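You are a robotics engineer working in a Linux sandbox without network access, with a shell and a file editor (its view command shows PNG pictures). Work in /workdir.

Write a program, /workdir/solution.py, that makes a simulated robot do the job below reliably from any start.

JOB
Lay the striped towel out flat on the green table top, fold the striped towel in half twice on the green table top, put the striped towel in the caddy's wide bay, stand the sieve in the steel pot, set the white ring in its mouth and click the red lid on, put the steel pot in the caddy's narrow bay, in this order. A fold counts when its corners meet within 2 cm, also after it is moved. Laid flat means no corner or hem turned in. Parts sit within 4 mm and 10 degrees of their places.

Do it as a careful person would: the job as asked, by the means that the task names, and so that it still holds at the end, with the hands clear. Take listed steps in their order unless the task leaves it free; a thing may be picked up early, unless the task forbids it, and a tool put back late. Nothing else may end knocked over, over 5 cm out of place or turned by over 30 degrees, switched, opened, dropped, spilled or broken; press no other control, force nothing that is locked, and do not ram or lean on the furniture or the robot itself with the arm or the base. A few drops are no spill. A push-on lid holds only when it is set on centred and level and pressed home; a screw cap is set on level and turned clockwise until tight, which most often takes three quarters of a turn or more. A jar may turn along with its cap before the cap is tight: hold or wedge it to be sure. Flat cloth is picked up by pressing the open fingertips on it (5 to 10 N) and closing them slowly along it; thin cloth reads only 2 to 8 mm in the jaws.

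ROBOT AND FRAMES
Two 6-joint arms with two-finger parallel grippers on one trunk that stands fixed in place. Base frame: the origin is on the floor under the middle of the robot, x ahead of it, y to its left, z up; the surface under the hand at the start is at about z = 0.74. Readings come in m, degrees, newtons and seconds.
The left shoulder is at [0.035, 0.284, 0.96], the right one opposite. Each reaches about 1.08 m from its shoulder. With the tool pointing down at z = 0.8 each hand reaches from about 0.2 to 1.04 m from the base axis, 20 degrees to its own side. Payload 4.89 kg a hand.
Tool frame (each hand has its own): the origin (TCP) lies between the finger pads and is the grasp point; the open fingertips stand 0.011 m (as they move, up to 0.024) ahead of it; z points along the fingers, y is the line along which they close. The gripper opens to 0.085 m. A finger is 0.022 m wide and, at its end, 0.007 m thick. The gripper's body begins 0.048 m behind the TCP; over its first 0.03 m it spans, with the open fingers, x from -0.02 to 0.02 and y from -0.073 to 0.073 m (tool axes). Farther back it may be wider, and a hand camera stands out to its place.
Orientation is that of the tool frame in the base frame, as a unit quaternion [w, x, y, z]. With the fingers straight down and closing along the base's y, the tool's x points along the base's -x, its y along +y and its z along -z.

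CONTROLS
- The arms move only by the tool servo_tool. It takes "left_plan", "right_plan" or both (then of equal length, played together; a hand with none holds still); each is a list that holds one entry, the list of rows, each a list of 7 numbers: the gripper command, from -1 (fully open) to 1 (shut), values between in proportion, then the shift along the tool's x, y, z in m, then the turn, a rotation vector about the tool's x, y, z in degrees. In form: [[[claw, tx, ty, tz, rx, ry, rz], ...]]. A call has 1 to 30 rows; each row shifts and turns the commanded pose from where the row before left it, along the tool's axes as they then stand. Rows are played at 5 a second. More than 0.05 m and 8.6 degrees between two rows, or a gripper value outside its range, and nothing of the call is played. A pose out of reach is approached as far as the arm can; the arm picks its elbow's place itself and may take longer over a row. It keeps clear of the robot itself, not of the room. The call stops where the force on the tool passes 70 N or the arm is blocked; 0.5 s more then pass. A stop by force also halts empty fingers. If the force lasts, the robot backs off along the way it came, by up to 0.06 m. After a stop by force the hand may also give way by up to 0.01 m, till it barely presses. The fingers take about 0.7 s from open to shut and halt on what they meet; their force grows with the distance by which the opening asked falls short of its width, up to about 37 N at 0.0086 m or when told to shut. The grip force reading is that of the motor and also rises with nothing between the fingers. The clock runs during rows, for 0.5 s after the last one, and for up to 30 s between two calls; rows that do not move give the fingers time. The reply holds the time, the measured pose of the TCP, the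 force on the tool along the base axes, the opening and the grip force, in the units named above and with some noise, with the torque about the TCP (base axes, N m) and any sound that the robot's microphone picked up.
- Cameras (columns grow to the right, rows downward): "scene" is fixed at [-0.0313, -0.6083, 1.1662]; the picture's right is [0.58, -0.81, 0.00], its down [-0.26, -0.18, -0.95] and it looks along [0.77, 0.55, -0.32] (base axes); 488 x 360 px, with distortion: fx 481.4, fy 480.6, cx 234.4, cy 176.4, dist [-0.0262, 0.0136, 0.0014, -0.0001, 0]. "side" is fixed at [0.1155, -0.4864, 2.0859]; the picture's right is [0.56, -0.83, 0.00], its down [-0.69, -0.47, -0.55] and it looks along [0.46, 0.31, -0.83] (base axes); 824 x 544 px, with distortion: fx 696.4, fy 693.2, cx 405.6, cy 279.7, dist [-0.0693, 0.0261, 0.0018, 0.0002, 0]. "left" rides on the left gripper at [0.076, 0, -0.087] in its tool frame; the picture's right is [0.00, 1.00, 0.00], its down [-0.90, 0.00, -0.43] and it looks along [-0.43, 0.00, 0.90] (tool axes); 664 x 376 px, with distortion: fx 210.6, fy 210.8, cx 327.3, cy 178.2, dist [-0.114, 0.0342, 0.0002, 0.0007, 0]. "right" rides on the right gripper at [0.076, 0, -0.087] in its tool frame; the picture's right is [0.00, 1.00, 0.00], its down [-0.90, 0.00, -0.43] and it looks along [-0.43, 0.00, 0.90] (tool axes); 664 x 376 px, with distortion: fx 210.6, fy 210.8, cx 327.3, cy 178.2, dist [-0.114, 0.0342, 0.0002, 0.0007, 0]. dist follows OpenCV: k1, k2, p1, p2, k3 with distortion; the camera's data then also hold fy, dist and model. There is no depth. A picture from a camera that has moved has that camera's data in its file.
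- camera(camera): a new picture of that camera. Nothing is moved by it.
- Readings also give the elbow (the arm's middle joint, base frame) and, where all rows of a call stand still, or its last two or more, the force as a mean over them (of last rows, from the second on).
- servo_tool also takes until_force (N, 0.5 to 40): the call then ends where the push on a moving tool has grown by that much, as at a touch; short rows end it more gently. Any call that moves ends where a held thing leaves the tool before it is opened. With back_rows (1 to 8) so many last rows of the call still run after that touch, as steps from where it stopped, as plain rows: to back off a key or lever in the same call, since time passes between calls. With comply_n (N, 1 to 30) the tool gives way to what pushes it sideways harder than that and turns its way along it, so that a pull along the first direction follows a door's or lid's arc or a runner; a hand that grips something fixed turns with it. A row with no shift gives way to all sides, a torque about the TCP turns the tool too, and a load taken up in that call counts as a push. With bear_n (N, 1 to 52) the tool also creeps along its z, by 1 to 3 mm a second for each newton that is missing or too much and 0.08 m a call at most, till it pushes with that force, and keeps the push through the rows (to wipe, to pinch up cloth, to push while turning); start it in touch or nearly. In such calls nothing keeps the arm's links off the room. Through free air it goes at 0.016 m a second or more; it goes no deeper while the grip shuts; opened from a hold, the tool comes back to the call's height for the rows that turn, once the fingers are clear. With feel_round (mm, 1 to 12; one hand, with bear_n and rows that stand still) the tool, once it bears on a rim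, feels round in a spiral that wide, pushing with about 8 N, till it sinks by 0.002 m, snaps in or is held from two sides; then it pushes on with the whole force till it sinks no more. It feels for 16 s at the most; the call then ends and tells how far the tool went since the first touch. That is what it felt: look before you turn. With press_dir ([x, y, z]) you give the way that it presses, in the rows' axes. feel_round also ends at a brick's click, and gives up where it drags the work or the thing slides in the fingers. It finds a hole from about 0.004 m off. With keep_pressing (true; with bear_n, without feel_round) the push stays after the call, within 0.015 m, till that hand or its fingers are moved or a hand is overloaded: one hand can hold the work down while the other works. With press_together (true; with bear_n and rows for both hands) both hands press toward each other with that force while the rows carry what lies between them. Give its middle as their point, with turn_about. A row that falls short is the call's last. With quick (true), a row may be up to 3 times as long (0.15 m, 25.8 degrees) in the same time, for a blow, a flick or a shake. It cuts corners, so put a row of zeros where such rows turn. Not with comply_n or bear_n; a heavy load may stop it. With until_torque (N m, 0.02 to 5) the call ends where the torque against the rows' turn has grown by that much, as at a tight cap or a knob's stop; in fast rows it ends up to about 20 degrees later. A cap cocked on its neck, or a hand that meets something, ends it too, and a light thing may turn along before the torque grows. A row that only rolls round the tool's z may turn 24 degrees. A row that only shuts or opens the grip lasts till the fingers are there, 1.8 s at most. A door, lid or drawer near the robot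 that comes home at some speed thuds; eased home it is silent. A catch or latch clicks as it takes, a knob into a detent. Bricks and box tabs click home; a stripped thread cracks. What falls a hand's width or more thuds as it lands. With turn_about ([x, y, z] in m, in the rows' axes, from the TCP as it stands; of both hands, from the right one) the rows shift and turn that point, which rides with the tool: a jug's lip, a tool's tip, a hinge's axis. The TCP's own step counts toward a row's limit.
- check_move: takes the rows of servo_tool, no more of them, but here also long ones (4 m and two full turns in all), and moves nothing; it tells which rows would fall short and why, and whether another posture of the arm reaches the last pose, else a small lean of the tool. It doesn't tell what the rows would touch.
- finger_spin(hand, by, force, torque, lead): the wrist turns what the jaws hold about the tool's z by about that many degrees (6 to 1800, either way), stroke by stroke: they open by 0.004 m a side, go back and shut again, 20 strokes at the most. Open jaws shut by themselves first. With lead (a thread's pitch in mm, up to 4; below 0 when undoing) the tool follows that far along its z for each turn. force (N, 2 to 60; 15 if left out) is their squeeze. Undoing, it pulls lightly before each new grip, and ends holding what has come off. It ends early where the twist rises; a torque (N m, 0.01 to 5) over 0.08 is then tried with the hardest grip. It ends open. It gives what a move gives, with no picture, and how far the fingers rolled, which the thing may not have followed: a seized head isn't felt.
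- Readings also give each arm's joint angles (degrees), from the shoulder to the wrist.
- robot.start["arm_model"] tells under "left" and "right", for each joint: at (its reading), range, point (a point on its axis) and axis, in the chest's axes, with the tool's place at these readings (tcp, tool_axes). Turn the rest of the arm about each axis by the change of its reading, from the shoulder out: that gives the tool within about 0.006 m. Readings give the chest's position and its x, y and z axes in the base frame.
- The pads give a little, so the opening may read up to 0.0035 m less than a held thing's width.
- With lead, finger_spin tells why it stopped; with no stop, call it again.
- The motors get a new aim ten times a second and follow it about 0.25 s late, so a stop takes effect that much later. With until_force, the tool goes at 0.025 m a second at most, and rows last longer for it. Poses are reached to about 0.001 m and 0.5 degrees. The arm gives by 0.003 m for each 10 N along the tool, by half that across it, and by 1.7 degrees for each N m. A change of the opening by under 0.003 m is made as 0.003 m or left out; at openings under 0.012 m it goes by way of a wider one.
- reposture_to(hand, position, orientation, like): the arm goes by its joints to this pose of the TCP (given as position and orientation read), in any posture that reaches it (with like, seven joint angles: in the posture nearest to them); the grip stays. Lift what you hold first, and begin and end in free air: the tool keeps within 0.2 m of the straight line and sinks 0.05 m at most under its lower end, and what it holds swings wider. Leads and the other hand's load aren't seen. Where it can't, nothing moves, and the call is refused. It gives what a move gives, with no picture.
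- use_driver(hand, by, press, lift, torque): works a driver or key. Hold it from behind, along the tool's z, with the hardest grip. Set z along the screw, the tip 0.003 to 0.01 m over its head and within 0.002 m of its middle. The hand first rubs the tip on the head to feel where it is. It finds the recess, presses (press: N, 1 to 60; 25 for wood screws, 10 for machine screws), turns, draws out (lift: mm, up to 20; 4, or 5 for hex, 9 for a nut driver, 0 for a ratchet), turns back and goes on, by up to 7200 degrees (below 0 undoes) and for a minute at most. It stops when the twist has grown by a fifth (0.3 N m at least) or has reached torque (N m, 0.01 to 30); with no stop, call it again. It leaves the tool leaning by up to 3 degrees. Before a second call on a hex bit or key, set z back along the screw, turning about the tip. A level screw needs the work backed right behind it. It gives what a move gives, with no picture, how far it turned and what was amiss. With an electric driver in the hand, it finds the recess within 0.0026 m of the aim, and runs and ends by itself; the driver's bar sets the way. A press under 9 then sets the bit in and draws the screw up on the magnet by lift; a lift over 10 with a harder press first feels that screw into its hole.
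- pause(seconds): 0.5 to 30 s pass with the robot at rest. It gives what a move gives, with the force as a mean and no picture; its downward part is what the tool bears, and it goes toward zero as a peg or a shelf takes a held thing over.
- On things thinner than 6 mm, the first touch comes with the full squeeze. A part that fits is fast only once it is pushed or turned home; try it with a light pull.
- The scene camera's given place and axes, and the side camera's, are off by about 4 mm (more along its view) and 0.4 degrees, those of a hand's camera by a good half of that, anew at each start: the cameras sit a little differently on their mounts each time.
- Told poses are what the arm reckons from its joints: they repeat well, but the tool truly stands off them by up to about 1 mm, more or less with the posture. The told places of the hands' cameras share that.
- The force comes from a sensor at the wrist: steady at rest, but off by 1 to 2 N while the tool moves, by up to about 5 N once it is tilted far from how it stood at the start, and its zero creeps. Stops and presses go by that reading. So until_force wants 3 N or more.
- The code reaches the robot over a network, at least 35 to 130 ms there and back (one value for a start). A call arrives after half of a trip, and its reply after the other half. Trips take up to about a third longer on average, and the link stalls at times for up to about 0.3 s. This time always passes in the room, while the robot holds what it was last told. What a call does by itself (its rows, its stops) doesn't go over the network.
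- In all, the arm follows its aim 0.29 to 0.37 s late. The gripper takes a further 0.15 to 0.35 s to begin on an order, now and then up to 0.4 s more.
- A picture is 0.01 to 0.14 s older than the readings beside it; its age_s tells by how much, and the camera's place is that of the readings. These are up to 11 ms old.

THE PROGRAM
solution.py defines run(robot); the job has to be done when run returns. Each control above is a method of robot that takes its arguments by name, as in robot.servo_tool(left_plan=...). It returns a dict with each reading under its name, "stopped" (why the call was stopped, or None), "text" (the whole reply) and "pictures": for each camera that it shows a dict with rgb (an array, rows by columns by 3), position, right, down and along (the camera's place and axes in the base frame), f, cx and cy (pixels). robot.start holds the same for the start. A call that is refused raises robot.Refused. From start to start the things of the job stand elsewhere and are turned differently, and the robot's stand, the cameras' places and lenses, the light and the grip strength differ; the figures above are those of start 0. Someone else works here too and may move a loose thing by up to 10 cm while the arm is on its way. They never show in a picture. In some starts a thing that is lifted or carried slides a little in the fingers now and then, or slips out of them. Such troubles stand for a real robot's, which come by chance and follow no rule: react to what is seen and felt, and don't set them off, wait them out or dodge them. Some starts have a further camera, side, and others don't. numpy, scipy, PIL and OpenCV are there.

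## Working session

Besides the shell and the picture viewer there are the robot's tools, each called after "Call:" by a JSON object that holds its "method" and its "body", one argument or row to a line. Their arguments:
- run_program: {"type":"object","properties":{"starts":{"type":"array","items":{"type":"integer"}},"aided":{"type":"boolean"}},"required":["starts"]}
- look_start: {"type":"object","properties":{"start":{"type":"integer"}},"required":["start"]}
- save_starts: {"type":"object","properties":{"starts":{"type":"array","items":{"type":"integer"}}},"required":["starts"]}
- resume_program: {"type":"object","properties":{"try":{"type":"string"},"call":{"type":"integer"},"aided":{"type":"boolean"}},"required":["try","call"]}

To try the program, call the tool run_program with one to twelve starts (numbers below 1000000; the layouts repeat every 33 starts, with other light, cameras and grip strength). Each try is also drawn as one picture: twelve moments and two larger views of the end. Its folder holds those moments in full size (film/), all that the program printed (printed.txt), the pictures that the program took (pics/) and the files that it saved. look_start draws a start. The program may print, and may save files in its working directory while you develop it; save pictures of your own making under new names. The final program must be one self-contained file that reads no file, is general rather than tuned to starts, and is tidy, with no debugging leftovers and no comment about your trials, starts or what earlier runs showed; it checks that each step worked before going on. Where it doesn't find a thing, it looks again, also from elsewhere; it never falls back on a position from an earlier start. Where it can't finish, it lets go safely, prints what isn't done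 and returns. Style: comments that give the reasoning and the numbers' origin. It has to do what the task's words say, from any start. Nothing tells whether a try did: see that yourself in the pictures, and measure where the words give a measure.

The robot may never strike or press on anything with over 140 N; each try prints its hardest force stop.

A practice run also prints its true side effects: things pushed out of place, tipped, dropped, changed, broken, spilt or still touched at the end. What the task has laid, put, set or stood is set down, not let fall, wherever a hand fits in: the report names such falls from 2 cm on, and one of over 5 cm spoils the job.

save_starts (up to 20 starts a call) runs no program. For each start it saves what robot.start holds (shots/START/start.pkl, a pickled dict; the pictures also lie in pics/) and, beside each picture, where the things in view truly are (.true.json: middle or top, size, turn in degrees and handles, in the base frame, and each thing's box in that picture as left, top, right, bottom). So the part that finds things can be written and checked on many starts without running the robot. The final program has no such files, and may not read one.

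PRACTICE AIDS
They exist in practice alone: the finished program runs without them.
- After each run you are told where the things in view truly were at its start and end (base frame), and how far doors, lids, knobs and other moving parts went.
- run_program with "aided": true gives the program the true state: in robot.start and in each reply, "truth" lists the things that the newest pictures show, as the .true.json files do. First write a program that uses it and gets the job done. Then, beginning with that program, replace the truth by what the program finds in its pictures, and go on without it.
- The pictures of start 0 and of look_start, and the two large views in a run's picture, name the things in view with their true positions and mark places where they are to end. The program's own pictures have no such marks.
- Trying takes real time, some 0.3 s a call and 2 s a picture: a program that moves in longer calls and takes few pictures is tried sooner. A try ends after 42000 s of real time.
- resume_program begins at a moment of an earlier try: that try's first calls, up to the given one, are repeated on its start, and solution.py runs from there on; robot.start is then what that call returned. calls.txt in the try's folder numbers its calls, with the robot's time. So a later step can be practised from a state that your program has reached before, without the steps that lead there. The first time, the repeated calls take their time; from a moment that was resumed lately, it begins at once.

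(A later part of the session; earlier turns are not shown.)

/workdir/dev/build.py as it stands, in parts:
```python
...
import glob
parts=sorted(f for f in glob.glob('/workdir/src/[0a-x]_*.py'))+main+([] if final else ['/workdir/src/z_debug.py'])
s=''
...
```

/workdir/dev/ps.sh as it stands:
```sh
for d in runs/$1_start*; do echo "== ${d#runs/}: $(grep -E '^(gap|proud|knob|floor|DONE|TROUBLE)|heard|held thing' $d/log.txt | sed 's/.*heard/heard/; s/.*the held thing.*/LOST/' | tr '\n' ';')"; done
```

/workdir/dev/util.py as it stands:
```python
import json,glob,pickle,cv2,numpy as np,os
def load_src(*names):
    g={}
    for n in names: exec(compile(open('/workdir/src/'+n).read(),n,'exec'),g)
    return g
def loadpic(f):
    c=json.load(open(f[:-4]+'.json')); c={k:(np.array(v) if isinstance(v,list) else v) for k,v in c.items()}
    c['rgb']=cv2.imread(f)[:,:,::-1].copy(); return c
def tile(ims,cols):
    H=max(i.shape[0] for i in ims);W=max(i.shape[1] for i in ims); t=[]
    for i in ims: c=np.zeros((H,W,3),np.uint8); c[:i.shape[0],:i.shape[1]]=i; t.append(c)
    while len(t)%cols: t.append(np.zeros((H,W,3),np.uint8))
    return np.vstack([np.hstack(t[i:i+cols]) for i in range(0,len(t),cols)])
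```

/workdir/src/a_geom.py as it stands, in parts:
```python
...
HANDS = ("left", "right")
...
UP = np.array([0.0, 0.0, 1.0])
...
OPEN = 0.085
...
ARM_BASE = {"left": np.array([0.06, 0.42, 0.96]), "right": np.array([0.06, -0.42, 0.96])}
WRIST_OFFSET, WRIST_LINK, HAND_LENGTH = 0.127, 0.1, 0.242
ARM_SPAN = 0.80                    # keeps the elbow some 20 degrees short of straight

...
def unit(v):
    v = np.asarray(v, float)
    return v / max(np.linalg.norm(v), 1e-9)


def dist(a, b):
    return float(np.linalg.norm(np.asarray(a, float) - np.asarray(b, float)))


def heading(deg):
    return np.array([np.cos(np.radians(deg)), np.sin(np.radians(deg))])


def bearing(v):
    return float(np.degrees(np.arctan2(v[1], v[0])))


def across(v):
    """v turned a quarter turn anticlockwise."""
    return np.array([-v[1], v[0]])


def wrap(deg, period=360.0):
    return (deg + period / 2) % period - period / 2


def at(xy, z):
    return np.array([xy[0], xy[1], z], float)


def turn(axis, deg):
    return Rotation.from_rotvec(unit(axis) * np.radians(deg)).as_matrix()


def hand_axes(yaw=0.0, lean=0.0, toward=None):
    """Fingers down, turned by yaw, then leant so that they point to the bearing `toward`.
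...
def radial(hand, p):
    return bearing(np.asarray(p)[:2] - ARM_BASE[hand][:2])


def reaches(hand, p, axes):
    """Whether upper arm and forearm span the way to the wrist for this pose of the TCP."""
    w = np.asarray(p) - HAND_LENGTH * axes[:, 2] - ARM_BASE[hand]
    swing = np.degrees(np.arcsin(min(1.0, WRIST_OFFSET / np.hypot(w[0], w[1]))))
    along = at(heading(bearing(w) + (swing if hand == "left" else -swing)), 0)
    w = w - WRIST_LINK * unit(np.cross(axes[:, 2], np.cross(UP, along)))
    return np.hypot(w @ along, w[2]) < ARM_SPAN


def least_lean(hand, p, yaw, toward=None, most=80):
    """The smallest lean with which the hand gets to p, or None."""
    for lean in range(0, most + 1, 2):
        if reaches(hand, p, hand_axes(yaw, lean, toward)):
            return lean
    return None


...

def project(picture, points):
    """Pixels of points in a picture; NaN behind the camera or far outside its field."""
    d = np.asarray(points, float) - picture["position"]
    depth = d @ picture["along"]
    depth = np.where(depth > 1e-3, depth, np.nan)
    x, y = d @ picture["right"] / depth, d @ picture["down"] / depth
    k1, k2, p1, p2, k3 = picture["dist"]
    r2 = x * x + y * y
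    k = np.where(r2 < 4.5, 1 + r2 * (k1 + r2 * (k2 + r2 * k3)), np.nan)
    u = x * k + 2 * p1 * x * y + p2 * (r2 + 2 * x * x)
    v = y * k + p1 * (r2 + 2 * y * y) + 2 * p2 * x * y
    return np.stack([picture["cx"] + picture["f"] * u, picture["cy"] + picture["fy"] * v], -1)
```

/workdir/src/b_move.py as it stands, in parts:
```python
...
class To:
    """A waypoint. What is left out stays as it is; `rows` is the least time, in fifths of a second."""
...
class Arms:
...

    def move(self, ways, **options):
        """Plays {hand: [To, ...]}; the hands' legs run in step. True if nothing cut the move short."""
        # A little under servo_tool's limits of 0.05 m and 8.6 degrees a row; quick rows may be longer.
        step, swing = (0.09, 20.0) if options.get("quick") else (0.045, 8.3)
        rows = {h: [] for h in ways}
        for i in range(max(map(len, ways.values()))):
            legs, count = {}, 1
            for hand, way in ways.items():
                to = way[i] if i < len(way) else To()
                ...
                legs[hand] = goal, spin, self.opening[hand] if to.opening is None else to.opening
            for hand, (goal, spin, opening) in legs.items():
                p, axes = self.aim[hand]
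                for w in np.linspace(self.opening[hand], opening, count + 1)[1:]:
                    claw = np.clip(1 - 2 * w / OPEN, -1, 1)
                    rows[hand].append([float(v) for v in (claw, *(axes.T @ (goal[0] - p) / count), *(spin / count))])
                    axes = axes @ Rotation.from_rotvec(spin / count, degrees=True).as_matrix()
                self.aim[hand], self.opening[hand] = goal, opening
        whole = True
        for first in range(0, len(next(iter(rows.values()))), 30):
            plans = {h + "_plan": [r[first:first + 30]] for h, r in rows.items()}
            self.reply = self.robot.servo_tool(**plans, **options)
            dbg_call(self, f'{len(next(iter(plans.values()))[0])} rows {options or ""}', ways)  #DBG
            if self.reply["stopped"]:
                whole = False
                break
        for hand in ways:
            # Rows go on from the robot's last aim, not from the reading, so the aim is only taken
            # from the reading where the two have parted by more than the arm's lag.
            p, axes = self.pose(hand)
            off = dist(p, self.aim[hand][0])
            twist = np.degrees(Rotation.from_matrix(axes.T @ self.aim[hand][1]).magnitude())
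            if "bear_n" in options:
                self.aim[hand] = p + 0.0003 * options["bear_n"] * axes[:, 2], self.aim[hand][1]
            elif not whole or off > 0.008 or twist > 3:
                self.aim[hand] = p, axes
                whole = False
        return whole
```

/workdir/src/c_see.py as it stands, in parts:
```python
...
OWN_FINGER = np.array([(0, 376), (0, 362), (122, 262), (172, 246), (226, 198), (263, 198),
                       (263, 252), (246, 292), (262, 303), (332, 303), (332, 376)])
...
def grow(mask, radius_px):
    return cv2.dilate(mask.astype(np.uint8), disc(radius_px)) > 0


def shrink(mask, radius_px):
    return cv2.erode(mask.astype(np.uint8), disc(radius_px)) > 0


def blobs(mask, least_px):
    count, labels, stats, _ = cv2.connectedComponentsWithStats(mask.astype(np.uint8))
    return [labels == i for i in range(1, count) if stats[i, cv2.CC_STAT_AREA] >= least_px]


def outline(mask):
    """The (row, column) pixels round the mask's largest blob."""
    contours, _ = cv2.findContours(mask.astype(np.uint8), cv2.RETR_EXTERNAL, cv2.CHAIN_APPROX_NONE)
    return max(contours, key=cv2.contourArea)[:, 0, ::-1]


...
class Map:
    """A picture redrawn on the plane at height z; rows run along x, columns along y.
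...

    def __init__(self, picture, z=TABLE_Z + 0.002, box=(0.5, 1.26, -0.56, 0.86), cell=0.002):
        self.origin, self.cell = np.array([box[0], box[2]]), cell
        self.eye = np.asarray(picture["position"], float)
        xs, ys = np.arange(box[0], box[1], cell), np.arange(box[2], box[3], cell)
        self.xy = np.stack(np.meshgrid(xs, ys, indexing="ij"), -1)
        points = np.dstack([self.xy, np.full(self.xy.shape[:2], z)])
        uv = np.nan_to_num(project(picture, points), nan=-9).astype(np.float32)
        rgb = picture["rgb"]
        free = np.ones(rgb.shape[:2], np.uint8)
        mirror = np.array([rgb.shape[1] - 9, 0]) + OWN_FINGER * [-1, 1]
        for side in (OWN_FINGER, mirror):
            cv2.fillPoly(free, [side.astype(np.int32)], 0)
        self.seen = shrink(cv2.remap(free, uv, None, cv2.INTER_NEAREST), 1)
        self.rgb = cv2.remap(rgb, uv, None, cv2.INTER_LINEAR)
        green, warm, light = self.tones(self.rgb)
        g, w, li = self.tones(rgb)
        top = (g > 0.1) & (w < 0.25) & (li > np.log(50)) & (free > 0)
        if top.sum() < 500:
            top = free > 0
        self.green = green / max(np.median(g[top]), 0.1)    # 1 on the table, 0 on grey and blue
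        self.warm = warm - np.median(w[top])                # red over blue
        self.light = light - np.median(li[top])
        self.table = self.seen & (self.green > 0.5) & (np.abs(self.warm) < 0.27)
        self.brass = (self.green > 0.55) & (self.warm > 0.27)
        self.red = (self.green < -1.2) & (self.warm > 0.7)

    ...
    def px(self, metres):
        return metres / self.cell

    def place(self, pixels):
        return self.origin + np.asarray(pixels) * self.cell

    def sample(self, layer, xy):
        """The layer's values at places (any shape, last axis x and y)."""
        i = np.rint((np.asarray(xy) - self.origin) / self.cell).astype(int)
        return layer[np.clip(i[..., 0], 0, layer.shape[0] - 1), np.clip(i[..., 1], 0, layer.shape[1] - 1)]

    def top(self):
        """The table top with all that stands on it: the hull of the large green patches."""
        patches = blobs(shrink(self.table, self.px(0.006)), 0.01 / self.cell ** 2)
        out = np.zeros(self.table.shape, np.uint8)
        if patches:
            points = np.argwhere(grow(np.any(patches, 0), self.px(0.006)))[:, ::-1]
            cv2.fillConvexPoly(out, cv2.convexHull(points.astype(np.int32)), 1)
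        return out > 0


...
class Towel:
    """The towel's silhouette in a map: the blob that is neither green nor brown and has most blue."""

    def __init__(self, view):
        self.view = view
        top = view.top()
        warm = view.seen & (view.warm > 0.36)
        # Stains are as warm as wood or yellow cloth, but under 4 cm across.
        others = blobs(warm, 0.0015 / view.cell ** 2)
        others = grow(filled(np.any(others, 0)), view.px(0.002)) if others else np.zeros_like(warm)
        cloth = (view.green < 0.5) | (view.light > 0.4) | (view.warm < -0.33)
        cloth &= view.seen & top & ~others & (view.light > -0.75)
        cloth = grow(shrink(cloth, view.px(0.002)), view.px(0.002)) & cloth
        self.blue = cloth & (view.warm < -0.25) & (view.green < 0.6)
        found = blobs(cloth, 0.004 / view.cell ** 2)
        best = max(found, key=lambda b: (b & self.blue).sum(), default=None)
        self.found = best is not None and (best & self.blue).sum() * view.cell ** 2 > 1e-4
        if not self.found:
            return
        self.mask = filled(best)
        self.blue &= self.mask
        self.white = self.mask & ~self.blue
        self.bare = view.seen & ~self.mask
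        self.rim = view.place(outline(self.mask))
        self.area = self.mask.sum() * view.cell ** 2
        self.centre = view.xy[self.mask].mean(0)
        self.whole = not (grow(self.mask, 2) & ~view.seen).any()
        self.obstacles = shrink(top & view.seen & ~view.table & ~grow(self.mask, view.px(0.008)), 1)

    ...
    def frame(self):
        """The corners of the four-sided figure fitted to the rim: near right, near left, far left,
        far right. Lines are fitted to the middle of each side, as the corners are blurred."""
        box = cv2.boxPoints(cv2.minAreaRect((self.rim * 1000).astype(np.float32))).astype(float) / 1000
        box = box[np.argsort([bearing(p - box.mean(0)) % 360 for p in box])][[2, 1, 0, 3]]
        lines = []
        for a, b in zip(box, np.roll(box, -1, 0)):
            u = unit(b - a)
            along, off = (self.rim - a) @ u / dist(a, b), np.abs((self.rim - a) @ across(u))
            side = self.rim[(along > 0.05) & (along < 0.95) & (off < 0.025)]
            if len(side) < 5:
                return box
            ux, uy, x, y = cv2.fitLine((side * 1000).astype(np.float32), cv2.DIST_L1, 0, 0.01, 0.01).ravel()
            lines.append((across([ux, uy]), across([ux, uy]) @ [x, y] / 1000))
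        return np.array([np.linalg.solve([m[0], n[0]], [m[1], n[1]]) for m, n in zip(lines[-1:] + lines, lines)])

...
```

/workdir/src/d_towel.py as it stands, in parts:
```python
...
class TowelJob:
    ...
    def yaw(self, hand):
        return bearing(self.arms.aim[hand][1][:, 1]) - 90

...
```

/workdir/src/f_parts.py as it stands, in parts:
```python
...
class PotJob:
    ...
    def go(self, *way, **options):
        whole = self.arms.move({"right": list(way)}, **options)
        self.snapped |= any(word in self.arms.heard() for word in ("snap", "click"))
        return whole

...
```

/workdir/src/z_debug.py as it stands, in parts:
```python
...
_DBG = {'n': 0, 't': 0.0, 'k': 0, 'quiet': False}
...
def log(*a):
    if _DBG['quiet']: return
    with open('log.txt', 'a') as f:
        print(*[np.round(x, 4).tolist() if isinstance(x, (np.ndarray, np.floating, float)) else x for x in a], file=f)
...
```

View /workdir/dev/m.png

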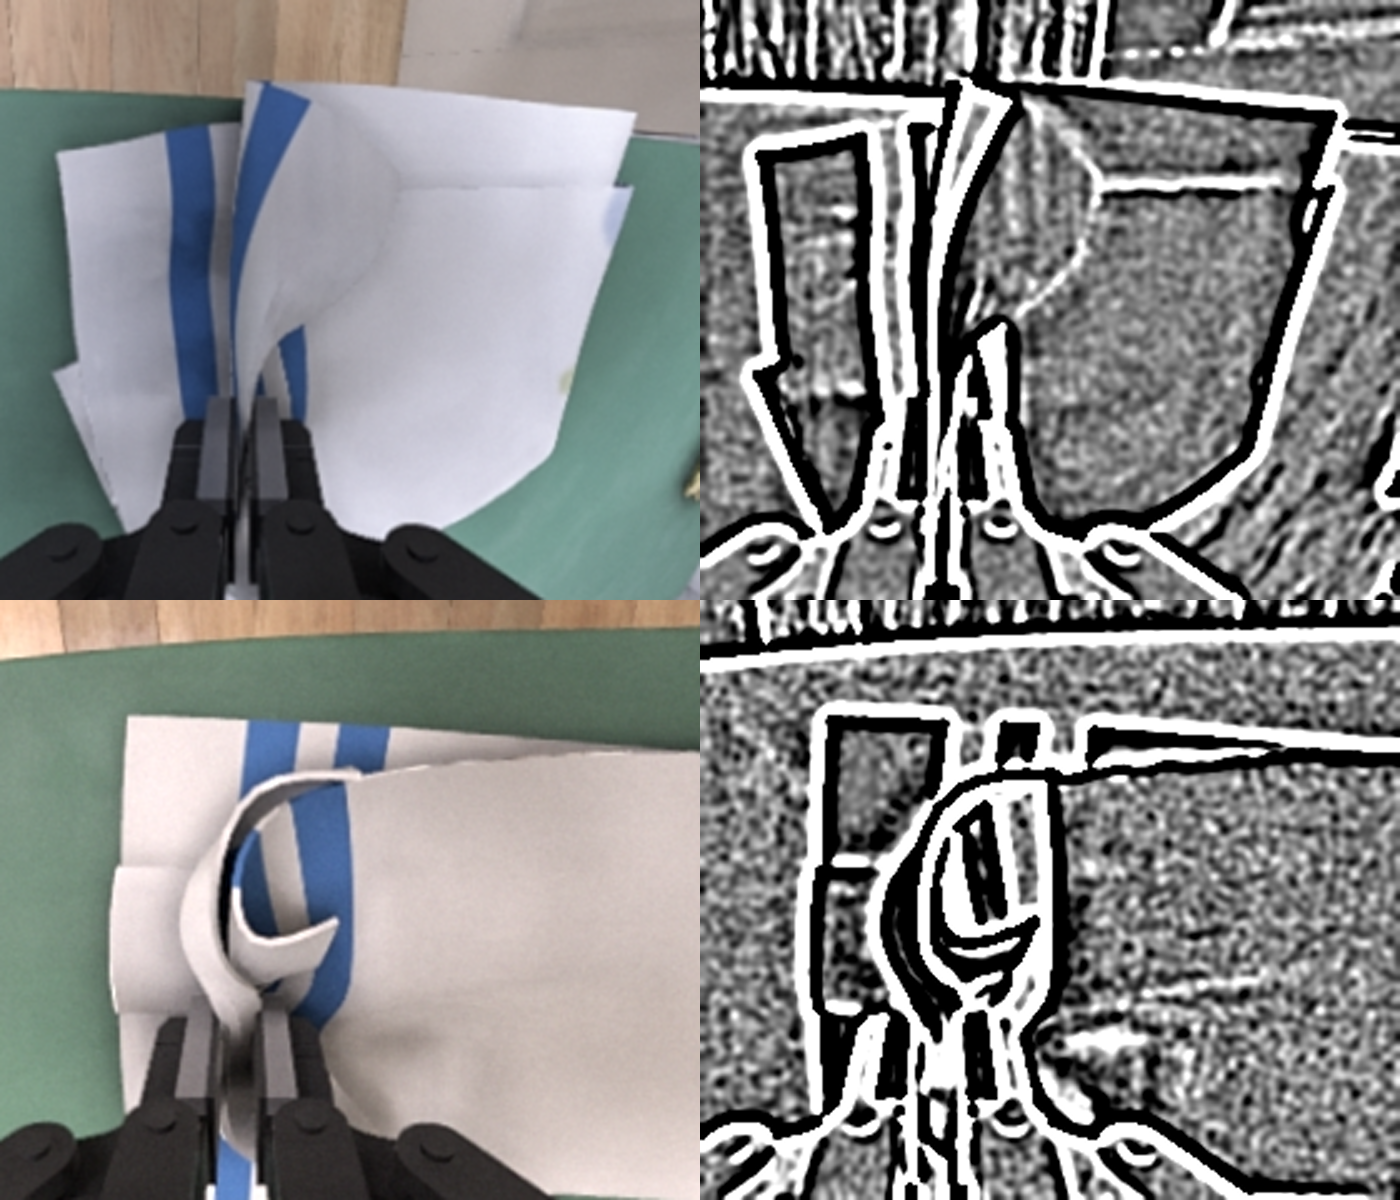

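```bash
cd /workdir
cat > /tmp/k.py <<'EOF'
import pickle,numpy as np
exec(open('src/a_geom.py').read())
s=pickle.load(open('shots/0/start.pkl','rb'))
def fk(hand,q):
    m=s['arm_model'][hand]; p=np.array(m['tcp']); R=np.array(m['tool_axes']).T; pts=[np.array(x) for x in m['point']]
    for i in range(6,-1,-1):
        if i==2: continue
        T=turn(m['axis'][i],q[i]-m['at'][i]); p=pts[i]+T@(p-pts[i]); R=T@R
    return p+[0,0,0.96],R
def span(hand,p,axes):
    w = np.asarray(p) - HAND_LENGTH * axes[:, 2] - ARM_BASE[hand]
    swing = np.degrees(np.arcsin(min(1.0, WRIST_OFFSET / np.hypot(w[0], w[1]))))
    hd=bearing(w) + (swing if hand == "left" else -swing)
    along = at(heading(hd), 0)
    w = w - WRIST_LINK * unit(np.cross(axes[:, 2], np.cross(UP, along)))
    return np.hypot(w @ along, w[2]),hd
rng=np.random.default_rng(0)
for hand in HANDS:
    E=[];Y=[]
    for i in range(3000):
        q=[rng.uniform(-60,60),rng.uniform(0,90),0,rng.uniform(2,110),0,rng.uniform(40,140),rng.uniform(-170,170)]
        q[4]=q[1]+q[3]+rng.uniform(-70,70)
        p,R=fk(hand,q); true=np.sqrt(.425**2+.392**2+2*.425*.392*np.cos(np.radians(q[3])))
        if p[0]<0.45: continue
        d,hd=span(hand,p,R); E.append(d-true)
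        tilt=unit(np.cross(-UP,R[:,2]))*np.degrees(np.arccos(-R[2,2]))
        up=Rotation.from_rotvec(-tilt,degrees=True).as_matrix()@R; yaw=bearing(up[:,1])-90
        Y.append((np.linalg.norm(tilt),wrap(yaw-radial(hand,p)-(q[6] if hand=='left' else -q[6]))))
    Y=np.array(Y); print(hand,np.percentile(E,[0,1,50,99,100]).round(4),[np.percentile(Y[(Y[:,0]>a)&(Y[:,0]<a+25),1],[0,50,100]).round() for a in (0,25,50)])
EOF
python3 /tmp/k.py; grep -h "^trail" runs/019_start*/log.txt | cut -c1-80; cat src/f_parts.py | sed -n 1,110p
```

```text
left [-0.001   0.0001  0.0012  0.0021  0.0026] [array([ 2., 10., 27.]), array([-14.,   9.,  53.]), array([-37.,  11.,  70.])]
right [-0.0013  0.0002  0.0011  0.0021  0.0028] [array([-30., -10.,  -1.]), array([-55.,  -9.,  14.]), array([-68., -11.,  36.])]
trail [0.728, 0.0901] 1.0 on_hem 0 86.8776 0
trail [0.8107, 0.134] 1.0 on_hem 0 113.2794 10
trail [0.856, 0.2423] 0.5156 on_hem 1 0.1324 38
trail [0.8444, 0.234] 0.8235 on_hem 0 86.0 40
trail [0.776, 0.071] 1.0 on_hem 0 90.0 0
trail [0.8408, 0.185] 1.0 on_hem 1 157.1989 -30
trail [0.7072, 0.1168] 0.5662 on_hem 0 60.1955 0
trail [0.6847, 0.132] 1.0 on_hem 0 89.2099 0
trail [0.8363, 0.3005] 1.0 on_hem 0 -25.0757 None
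trail [0.9033, 0.2373] 1.0 on_hem 1 234.7901 None
trail [0.682, 0.202] 0.0 on_hem 0 53.0671 0
trail [0.7058, 0.188] 1.0 on_hem 0 91.5372 0
trail [0.838, 0.238] 0.7812 on_hem 0 172.0 -38
trail [0.7753, 0.218] 1.0 on_hem 0 86.3342 18
trail [0.7763, 0.2345] 1.0 on_hem 0 74.3999 20
trail [0.894, 0.326] 0.0 on_hem 0 34.3951 None
trail [0.7687, 0.182] 0.9375 on_hem 0 57.0 10
trail [0.76, 0.156] 0.0 on_hem 0 91.207 0
trail [0.69, 0.212] 1.0 on_hem 1 57.0 2
trail [0.818, 0.236] 0.8125 on_hem 1 -16.3649 36
trail [0.702, 0.174] 0.8 on_hem 0 111.0 0
trail [0.718, 0.26] 0.0 on_hem 0 78.7194 14
# ----------------------------------------------------------------------------------------------
# Putting the pot together, with the right hand
# ----------------------------------------------------------------------------------------------

EYE = np.array([0.076, 0.0, -0.087])    # the hand's camera in the tool frame
EYE_HEIGHT = 0.18                       # over what it measures; the held sieve then clears the pot by 3 cm

# Where each part's foot is once it is in place, over the pot's own foot: the sieve on the pot's floor,
# the ring with its skirt in the mouth, the lid over the ring.
SEAT = {SIEVE: 0.004, RING: 0.05, LID: 0.047}


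class PotJob:
    def __init__(self, arms):
        self.arms = arms
        self.bias = np.zeros(2)         # the camera's error, along the tool's x and y
        self.seen_at = {}
        self.caddy = None
        self.top = POT                  # the uppermost part of the pot as far as it is built
        self.picture = self.load = None
        self.offset = self.sunk = 0.0
        self.snapped = False

    def go(self, *way, **options):
        whole = self.arms.move({"right": list(way)}, **options)
        self.snapped |= any(word in self.arms.heard() for word in ("snap", "click"))
        return whole

    def yaw(self):
        return 45 + wrap(bearing(self.arms.aim["right"][1][:, 1]) - 135)

    def foot(self, part):
        return TABLE_Z + (SEAT.get(part, 0) if part is self.top else 0)

    # ---- looking

    def look_down(self, xy, z, yaw):
        """A picture with the camera right over xy at height z."""
        p, axes = carry_pose("right", (xy[0], min(xy[1], RIGHT_HANDS_SIDE), z) - hand_axes(yaw) @ EYE, yaw)
        now = self.arms.aim["right"][0]
        rise = [To(at(now, min(p[2], TABLE_Z + 0.14)))] if now[2] < min(p[2], TABLE_Z + 0.14) - 0.01 else []
        # A half turn is split, so that the wrist winds the way that it later unwinds.
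        half = [To(axes=hand_axes((yaw + self.yaw()) / 2))] if abs(yaw - self.yaw()) > 150 else []
        self.go(*rise, *half, To(p, axes), To(), quick=not self.load)
        self.picture = self.arms.picture("right")
        return self.picture

    def find_caddy(self):
        """The caddy, seen from just inside its near wall: from there its outline is its rim alone."""
        guesses = [self.caddy] + [Caddy(self.arms.robot.start["pictures"][h]) for h in HANDS[::-1] if not self.caddy and h in self.arms.robot.start["pictures"]]
        places = [c.centre for c in guesses if c and c.found] + [(0.85, y) for y in (-0.25, 0.0)]
        for xy in places:
            for z in (1.12, 1.15):
                caddy = Caddy(self.look_down(np.array(xy) - [0.1, 0], z, 0))
                if not caddy.found:
                    break
                self.caddy = caddy
                if caddy.whole and dist(caddy.centre, self.picture["position"][:2]) < 0.18:
                    return caddy
                xy = caddy.centre
        raise Trouble("the caddy wasn't found")

    def locate(self, part, yaw=None):
        """The part's middle, measured from right above it; it is searched for if it isn't where it was."""
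        foot, yaw = self.foot(part), np.clip(self.yaw(), -90, 90) if yaw is None else yaw
        lookouts = [(0.68, -0.22), (0.7, -0.02), (0.66, -0.35), (0.8, -0.2), (0.78, 0.15)]
        xy = self.seen_at.get(part)
        for _ in range(12):
            if xy is not None:
                picture = self.look_down(xy, foot + part.face + EYE_HEIGHT, yaw)
            elif lookouts:
                picture = self.look_down(lookouts.pop(0), TABLE_Z + 0.32, 0)
            else:
                break
            close, xy = xy is not None, spot(picture, part, foot)
            if close and xy is not None and dist(xy, picture["position"][:2]) < 0.012:
                self.seen_at[part] = centre(picture, part, xy, foot) - hand_axes(yaw)[:2, :2] @ self.bias
                dbg_part(part, self.seen_at[part])  #DBG
                return self.seen_at[part]
            if not close:
                for other in (SIEVE, RING, LID, POT):
                    place = spot(picture, other, self.foot(other))
                    self.seen_at[other] = self.seen_at.get(other) if place is None else place
        raise Trouble(f"the {part.name} wasn't found standing on the table")

    def calibrate(self):
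        """The camera sits some 2 mm off its stated place. That error turns with the hand, so half the
        difference between two opposite looks at the pot gives it."""
        for _ in range(3):
            places = [self.locate(POT, yaw) for yaw in (-90, 90)]
            if dist(*places) < 0.016:
                self.bias = hand_axes(90)[:2, :2].T @ (places[1] - places[0]) / 2
                self.seen_at[POT] = np.mean(places, 0)
                log('bias', self.bias)  #DBG
                return
        raise Trouble("the pot didn't stay where it was seen")

    def clear_yaw(self, part, xy):
        """The closing line that keeps the fingers' links (6.5 cm to each side) clear of the neighbours."""
        things = [(p, 0) for p in self.caddy.rim()]
        for other in (SIEVE, RING, LID, POT):
            place = spot(self.picture, other, self.foot(other))
            if place is not None and dist(place, xy) > 0.03:
                things.append((place, other.radius))

        def room(yaw):
            line = xy + np.outer(np.linspace(-0.055, 0.055, 12), heading(yaw + 90))
            gap = min(np.linalg.norm(line - p, axis=1).min() - r for p, r in things)
            return min(gap, 0.035) - 2e-5 * abs(yaw - self.yaw())
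```

```bash
cd /workdir && for s in 0 1 2 3 5 8 10 16 18 22 26 31; do echo -n "$s "; grep -h "^survey" runs/019_start$s/log.txt | sed 's/np.float64//g' | python3 -c "
import sys,re
print(re.sub(r'(\d\.\d{4})\d+',r'\1',sys.stdin.read()),end='')"; done; for s in 0 5 10 18 26; do grep -B3 "^FLAT" runs/019_start$s/log.txt | grep "TRUE\|flat" | sed 's/ open.*d01,23,03,12,02,13//'| cut -c1-200; done; cat dev/fake.py | head -70; sed -n 110,271p src/f_parts.py | grep -n "def \|carry_pose\|least_lean"
```

```text
0 survey [(0.6035), (0.604)] -0.1 0.472 [0.774, 0.201]
1 survey [(0.6053), (0.6077)] -0.072 0.522 [0.7778, 0.24]
2 survey [(0.6039), (0.6045)] -0.078 0.522 [0.7746, 0.237]
3 survey [(0.6046), (0.6088)] -0.076 0.518 [0.7789, 0.236]
5 survey [(0.6085), (0.6102)] -0.122 0.47 [0.7802, 0.189]
8 survey [(0.6060), (0.6033)] -0.072 0.52 [0.7761, 0.239]
10 survey [(0.6035), (0.6055)] -0.128 0.472 [0.7756, 0.187]
16 survey [(0.6051), (0.6092)] -0.12 0.47 [0.7792, 0.19]
18 survey [(0.6362), (0.6230)] -0.124 0.462 [0.8062, 0.184]
22 survey [(0.6345), (0.6529)] -0.126 0.466 [0.8229, 0.185]
26 survey [(0.6022), (0.6071)] -0.018 0.57 [0.7771, 0.291]
31 survey [(0.6031), (0.6102)] -0.128 0.466 [0.7802, 0.184]
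   TRUE [[0.92, -0.005, 0.744], [0.644, -0.01, 0.741], [0.635, 0.405, 0.741], [0.908, 0.405, 0.751]] [276, 273, 410, 415, 499, 492]
flat? [0.2757, 0.2759, 0.4131, 0.4189] [0.0036, 0.0045, 0.002, 0.001] 0.0063 [1.0, 1.0, 1.0, 1.0] -0.0044
   TRUE [[0.914, -0.016, 0.75], [0.643, -0.014, 0.744], [0.643, 0.401, 0.741], [0.912, 0.398, 0.751]] [271, 269, 414, 415, 497, 492]
flat? [0.2733, 0.2768, 0.416, 0.416] [0.0013, 0.0034, 0.002, 0.004] 0.0041 [1.0, 1.0, 1.0, 1.0] -0.002
   TRUE [[0.913, -0.013, 0.746], [0.64, -0.013, 0.741], [0.636, 0.399, 0.741], [0.903, 0.396, 0.756]] [273, 267, 409, 412, 496, 486]
flat? [0.2791, 0.2826, 0.42, 0.4201] [0.0031, 0.0055, 0.0029, 0.0007] 0.0055 [1.0, 1.0, 1.0, 0.8824] -0.0059
   TRUE [[0.688, -0.035, 0.741], [0.961, -0.018, 0.744], [0.94, 0.395, 0.751], [0.665, 0.379, 0.743]] [274, 276, 415, 414, 499, 495]
flat? [0.272, 0.2758, 0.4116, 0.4152] [0.0046, 0.0029, 0.0027, 0.0003] 0.0046 [1.0, 1.0, 0.9412, 0.6875] 0.0053
   TRUE [[0.649, 0.495, 0.741], [0.91, 0.476, 0.744], [0.92, 0.082, 0.754], [0.648, 0.078, 0.744]] [262, 272, 417, 394, 494, 476]
flat? [0.2757, 0.2768, 0.4094, 0.4131] [0.0029, 0.0018, 0.0094, 0.0027] 0.0094 [1.0, 1.0, 1.0] 0.0069
# dry run: a stub robot that plays rows kinematically and returns canned pictures (catches crashes only)
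import sys; sys.path.insert(0,'dev')
from util import *
from scipy.spatial.transform import Rotation
class Fake:
    class Refused(Exception): pass
    def __init__(s,start,pics):
        s.start=pickle.load(open(f'/workdir/shots/{start}/start.pkl','rb')); s.r=dict(s.start); s.pics=list(pics)
    def servo_tool(s,**k):
        r=dict(s.r); 
        for h in('left','right'):
            if h+'_plan' in k:
                p=np.array(r[h+'_position']); q=r[h+'_orientation']; R=Rotation.from_quat([*q[1:],q[0]]); m=3 if k.get('quick') else 1
                assert 1<=len(k[h+'_plan'][0])<=30
                for row in k[h+'_plan'][0]:
                    assert np.linalg.norm(row[1:4])<=0.05*m and np.linalg.norm(row[4:])<=8.6*m and abs(row[0])<=1
                    p=p+R.apply(row[1:4]); R=R*Rotation.from_rotvec(row[4:],degrees=True)
                q=R.as_quat(); r[h+'_position']=p.round(4).tolist(); r[h+'_orientation']=[q[3],*q[:3]]; r[h+'_gripper_width']=max(0.003,round((1-row[0])*0.0425,4)); n=len(k[h+'_plan'][0])
        r['time_s']=round(r['time_s']+0.2*n+0.5,1); s.r=r; return r
    def pause(s,seconds): return s.r
    def camera(s,camera):
        f=s.pics.pop(0) if len(s.pics)>1 else s.pics[0]
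        return dict(s.r,pictures={camera:loadpic(f)})
if __name__=='__main__':
    g={}; exec(compile(open('/workdir/solution.py').read(),'/workdir/solution.py','exec'),g)
    pics=[os.path.abspath(f) for f in sys.argv[2:]]
    os.makedirs('/tmp/fake',exist_ok=True); os.chdir('/tmp/fake'); open('log.txt','w')
    g['run'](Fake(int(sys.argv[1]),pics))
6:    def grip_height(self, part, foot):
9:    def height(self):
12:    def holds(self, part):
16:    def home_in(self, xy, z):
22:    def lower(self, z):
26:    def release(self, part):
32:    def pick(self, part):
49:    def put_back(self, part):
56:    def set_on(self, part):
82:    def press(self, newtons):
87:    def touch_top(self, opening, newtons):
99:    def fit(self, part, under):
128:    def assemble(self):
135:    def stow(self):
```

```bash
cd /workdir && cp src/d_towel.py dev/d_towel_019.py && python3 - <<'EOF'
import re
# ---- geometry
s=open('src/a_geom.py').read()
s=s.replace("ARM_SPAN = 0.80                    # keeps the elbow some 20 degrees short of straight",
"ARM_SPAN = 0.805                   # keeps the elbow some 20 degrees short of straight")
s=s.replace('''def reaches(hand, p, axes):
    """Whether upper arm and forearm span the way to the wrist for this pose of the TCP."""''','''def reaches(hand, p, axes, spare=0.0):
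    """Whether upper arm and forearm span the way to the wrist for this pose of the TCP."""''')
s=s.replace("return np.hypot(w @ along, w[2]) < ARM_SPAN","return np.hypot(w @ along, w[2]) < ARM_SPAN + spare")
a=s.index('def least_lean'); b=s.index('def project')
s=s[:a]+'''def within_reach(hand, p, axes, spare=0.0):
    """The axes, leant away from the shoulder by as little as it takes to get to p."""
    pivot = at(-across(heading(radial(hand, p))), 0)
    for lean in range(90):
        if reaches(hand, p, turn(pivot, lean) @ axes, spare):
            return turn(pivot, lean) @ axes
    return axes


def carry_pose(hand, p, yaw=0.0):
    """The most upright pose at p."""
    return np.array(p, float), within_reach(hand, p, hand_axes(yaw))


def tilt_and_yaw(hand, p, axes):
    """An orientation as its tilt from straight down (a rotation vector) and its yaw. The last joint
    turns 175 degrees to each side of the arm's own heading, so the yaw is counted from there."""
    tilt = unit(np.cross(-UP, axes[:, 2])) * np.arccos(np.clip(-axes[2, 2], -1, 1))
    upright = Rotation.from_rotvec(-tilt).as_matrix() @ axes
    ahead = arm_heading(hand, p)
    return tilt, ahead + wrap(bearing(upright[:, 1]) - 90 - ahead)


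'''+s[b:]
s=s.replace('''def reaches(hand''','''def arm_heading(hand, p):
    """The bearing of upper arm and forearm; the wrist stands off their plane, toward the other arm."""
    swing = np.degrees(np.arcsin(min(1.0, WRIST_OFFSET / dist(p[:2], ARM_BASE[hand][:2]))))
    return radial(hand, p) + (swing if hand == "left" else -swing)


def reaches(hand''')
s=s.replace('''    w = np.asarray(p) - HAND_LENGTH * axes[:, 2] - ARM_BASE[hand]
    swing = np.degrees(np.arcsin(min(1.0, WRIST_OFFSET / np.hypot(w[0], w[1]))))
    along = at(heading(bearing(w) + (swing if hand == "left" else -swing)), 0)
    w = w - WRIST_LINK * unit(np.cross(axes[:, 2], np.cross(UP, along)))
''','''    wrist = np.asarray(p) - HAND_LENGTH * axes[:, 2]
    along = heading(arm_heading(hand, wrist))
    w = wrist - ARM_BASE[hand] - WRIST_LINK * unit(np.cross(axes[:, 2], at(across(along), 0)))
''').replace("np.hypot(w @ along, w[2])","np.hypot(w[:2] @ along, w[2])")
open('src/a_geom.py','w').write(s)

# ---- moving
s=open('src/b_move.py').read()
a=s.index('    def move(self'); b=s.index('        whole = True')
s=s[:a]+'''    def rows(self, ways, quick):
        """The rows for {hand: [To, ...]}, with the hands' legs in step; the aims go along with them.

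        Tilt and yaw are blended apart, which keeps the wrist off its stop, and wherever a pose on the
        way would be out of reach the hand leans until it isn't.
        """
        # A little under servo_tool's limits of 0.05 m and 8.6 degrees a row; quick rows may be longer.
        step, swing = (0.09, 20.0) if quick else (0.045, 8.3)
        rows = {h: [] for h in ways}

        def play(goals):
            spins = {h: Rotation.from_matrix(self.aim[h][1].T @ g[1]).as_rotvec(degrees=True) for h, g in goals.items()}
            count = max(1, int(np.ceil(max(dist(s, 0) for s in spins.values()) / swing)))
            for hand, (p, axes, opening) in goals.items():
                shift, now = (p - self.aim[hand][0]) / count, self.aim[hand][1]
                for width in np.linspace(self.opening[hand], opening, count + 1)[1:]:
                    claw = np.clip(1 - 2 * width / OPEN, -1, 1)
                    rows[hand].append([float(v) for v in (claw, *(now.T @ shift), *(spins[hand] / count))])
                    now = now @ Rotation.from_rotvec(spins[hand] / count, degrees=True).as_matrix()
                self.aim[hand], self.opening[hand] = (p, axes), opening

        for i in range(max(map(len, ways.values()))):
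            legs, count = {}, 1
            for hand, way in ways.items():
                to = way[i] if i < len(way) else To()
                start = (*self.aim[hand], self.opening[hand])
                end = [old if new is None else np.asarray(new, float) for old, new in zip(start, (to.p, to.axes, to.opening))]
                legs[hand] = [np.hstack([p, *tilt_and_yaw(hand, p, axes), width]) for p, axes, width in (start, end)]
                change = legs[hand][1] - legs[hand][0]
                twist = np.hypot(np.degrees(dist(change[3:6], 0)), change[6])
                count = max(count, to.rows, int(np.ceil(max(dist(change[:3], 0) / step, 1.1 * twist / swing))))
            for part in np.linspace(0, 1, count + 1)[1:]:
                goals = {}
                for hand, (start, end) in legs.items():
                    x = start + part * (end - start)
                    axes = Rotation.from_rotvec(x[3:6]).as_matrix() @ hand_axes(x[6])
                    goals[hand] = x[:3], within_reach(hand, x[:3], axes, spare=0.006), x[7]
                play(goals)
        return rows

    def move(self, ways, **options):
        """Plays {hand: [To, ...]}. True if nothing cut the move short."""
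        rows = self.rows(ways, options.get("quick"))
'''+s[b:]
s=s.replace('''            if self.reply["stopped"]:
                whole = False
                break
''','''            if self.reply["stopped"] or "out of reach" in self.reply["text"]:
                whole = False
                break
''')
s=s.replace('''            elif not whole or off > 0.008 or twist > 3:
                self.aim[hand] = p, axes
                whole = False
''','''            elif not whole or off > 0.008 or twist > 3:
                self.aim[hand] = p, axes
                whole = False
''')
open('src/b_move.py','w').write(s)

s=open('src/f_parts.py').read()
s=s.replace('''        # A half turn is split, so that the wrist winds the way that it later unwinds.
        half = [To(axes=hand_axes((yaw + self.yaw()) / 2))] if abs(yaw - self.yaw()) > 150 else []
        self.go(*rise, *half, To(p, axes)''','''        self.go(*rise, To(p, axes)''')
open('src/f_parts.py','w').write(s)

# ---- seeing
s=open('src/c_see.py').read()
s=s.replace('''box=(0.5, 1.26, -0.56, 0.86), cell=0.002):''','''box=(0.5, 1.26, -0.56, 0.86), cell=0.002, jaws_open=True):''')
s=s.replace('''        for side in (OWN_FINGER, mirror):''','''        for side in (OWN_FINGER, mirror) if jaws_open else ():''')
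s=s.replace('''    def top(self):''','''    def cloth(self):
        """What is white or blue, or a stain on white; specks and lines under 4 mm are left out."""
        # Stains are as warm as wood or yellow cloth, but under 4 cm across.
        others = blobs(self.seen & (self.warm > 0.36), 0.0015 / self.cell ** 2)
        cloth = ((self.green < 0.5) | (self.light > 0.4) | (self.warm < -0.33)) & self.seen & (self.light > -0.75)
        if others:
            cloth &= ~grow(np.any(others, 0), self.px(0.002))
        return grow(shrink(cloth, self.px(0.002)), self.px(0.002)) & cloth

    def front_edge(self, y):
        """The x of the table's front edge near y. The camera has to be over the table: from in front,
        the edge's face and the shelf below it would be taken for the top."""
        top = self.top() & self.table & (np.abs(self.xy[..., 1] - y) < 0.2)
        return float(np.median(self.xy[top.argmax(0), 0, 0][top.any(0)])) - self.cell / 2

    def top(self):''')
a=s.index("        warm = view.seen & (view.warm > 0.36)"); b=s.index("        if not self.found:")
s=s[:a]+'''        cloth = view.cloth() & top
        self.blue = cloth & (view.warm < -0.25) & (view.green < 0.6)
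        # In a heap the stripes may all be hidden; then the largest bright blob is taken.
        bright = cloth & (view.light > 0.25)
        worth = [((b & self.blue).sum() + 0.02 * (b & bright).sum(), b) for b in blobs(cloth, 0.004 / view.cell ** 2)]
        merit, best = max(worth, key=lambda w: w[0], default=(0, None))
        self.found = merit * view.cell ** 2 > 1e-4
'''+s[b:]
s=s.replace("the blob that is neither green nor brown and has most blue.","the blob of cloth that has most blue.")
s=s.replace("return np.array([np.linalg.solve([m[0], n[0]], [m[1], n[1]]) for m, n in zip(lines[-1:] + lines, lines)])","return np.array([np.linalg.solve([m[0], n[0]], [m[1], n[1]]) for m, n in zip(lines[-1:] + lines, lines)], float)")
s=s.rstrip()+'''


def corner_near(picture, guess, pointing, z, front):
    """From a close picture: the corner of the cloth near `guess` that points along `pointing`, or None."""
    box = (guess[0] - 0.08, guess[0] + 0.08, guess[1] - 0.08, guess[1] + 0.08)
    view = Map(picture, z, box, cell=0.001, jaws_open=False)
    patches = blobs(view.cloth() & (view.xy[..., 0] > front), 0.001 / view.cell ** 2)
    if not patches:
        return None
    cloth = np.any(patches, 0)
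    points = view.xy[cloth]
    reach = points @ unit(pointing)
    corner = points[reach > reach.max() - 0.0015].mean(0)
    # Round a true corner about a quarter is cloth, and most of the rest is bare table.
    ring = corner + 0.012 * np.array([heading(a) for a in range(0, 360, 10)])
    bare = view.sample(view.table, ring) | (ring[:, 0] < front + 0.002)
    dbg_corner(view, cloth, guess, corner, bare.mean())  #DBG
    return corner if bare.mean() > 0.4 and dist(corner, guess) < 0.06 else None
'''
open('src/c_see.py','w').write(s)

s=open('src/z_debug.py').read()
s+='''def dbg_corner(view, cloth, guess, corner, bare):
    tr = _DBG.get('truth', {}).get('striped towel')
    im = view.rgb[:, :, ::-1].copy(); k = 2
    im = cv2.resize(im, None, fx=k, fy=k, interpolation=cv2.INTER_CUBIC)
    P = lambda xy: (int(round(((xy[1]-view.origin[1])/view.cell+.5)*k-.5)), int(round(((xy[0]-view.origin[0])/view.cell+.5)*k-.5)))
    cv2.polylines(im, [np.array([P(p) for p in view.place(outline(cloth))])], True, (255, 0, 255), 1)
    cv2.circle(im, P(corner), 5, (0, 255, 255), 1)
    err = ''
    if tr:
        for c in tr['own_corners']: cv2.circle(im, P(c), 3, (0, 0, 255), 1)
        err = np.round(1000*min((corner - c[:2] for c in tr['own_corners']), key=np.linalg.norm))
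    log('   corner', corner, 'vs guess', np.round(1000*(corner-guess)), 'vs true', err, 'bare', bare)
    cv2.imwrite(f"c{_DBG['n']:03d}.png", im)
'''
open('src/z_debug.py','w').write(s)
EOF
grep -n "least_lean" src/*.py; sed -n 240,275p src/f_parts.py; cat dev/util.py | head -40
```

```text
            dbg_parts(self.arms)  #DBG

    def stow(self):
        """Lifts the pot by its lid, which also tries the lid, and stands it in the narrow bay."""
        foot = TABLE_Z + CADDY_FLOOR + SEAT[LID]
        for _ in range(4):
            caddy = self.find_caddy()
            if not self.pick(LID):
                continue
            floor = self.grip_height(LID, foot) - self.sunk
            xy, clear = caddy.narrow_bay - hand_axes(0)[:2, :2] @ self.bias, floor + CADDY_RIM + 0.01
            self.go(To(at(self.arms.aim["right"][0], clear), rows=3), To(at(xy, clear), rows=8), To())
            if not self.holds(LID):
                self.release(LID)
                continue
            if self.lower(floor - 0.006):
                # Nothing has met the floor, so the lid has come off by itself.
                self.seen_at[RING] = self.seen_at[LID]
                self.fit(LID, RING)
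                continue
            log('floor', self.height() - floor)  #DBG
            if self.height() > floor + 0.012:
                self.put_back(LID)
                continue
            self.release(LID)
            place = spot(self.look_down(xy, foot + LID.face + EYE_HEIGHT, self.yaw()), LID, foot)
            dbg_parts(self.arms)  #DBG
            if place is not None and abs((place - xy) @ caddy.narrow_side) < 0.015:
                return
        raise Trouble("the pot isn't in the narrow bay")
import json,glob,pickle,cv2,numpy as np,os
def load_src(*names):
    g={}
    for n in names: exec(compile(open('/workdir/src/'+n).read(),n,'exec'),g)
    return g
def loadpic(f):
    c=json.load(open(f[:-4]+'.json')); c={k:(np.array(v) if isinstance(v,list) else v) for k,v in c.items()}
    c['rgb']=cv2.imread(f)[:,:,::-1].copy(); return c
def tile(ims,cols):
    H=max(i.shape[0] for i in ims);W=max(i.shape[1] for i in ims); t=[]
    for i in ims: c=np.zeros((H,W,3),np.uint8); c[:i.shape[0],:i.shape[1]]=i; t.append(c)
    while len(t)%cols: t.append(np.zeros((H,W,3),np.uint8))
    return np.vstack([np.hstack(t[i:i+cols]) for i in range(0,len(t),cols)])
```

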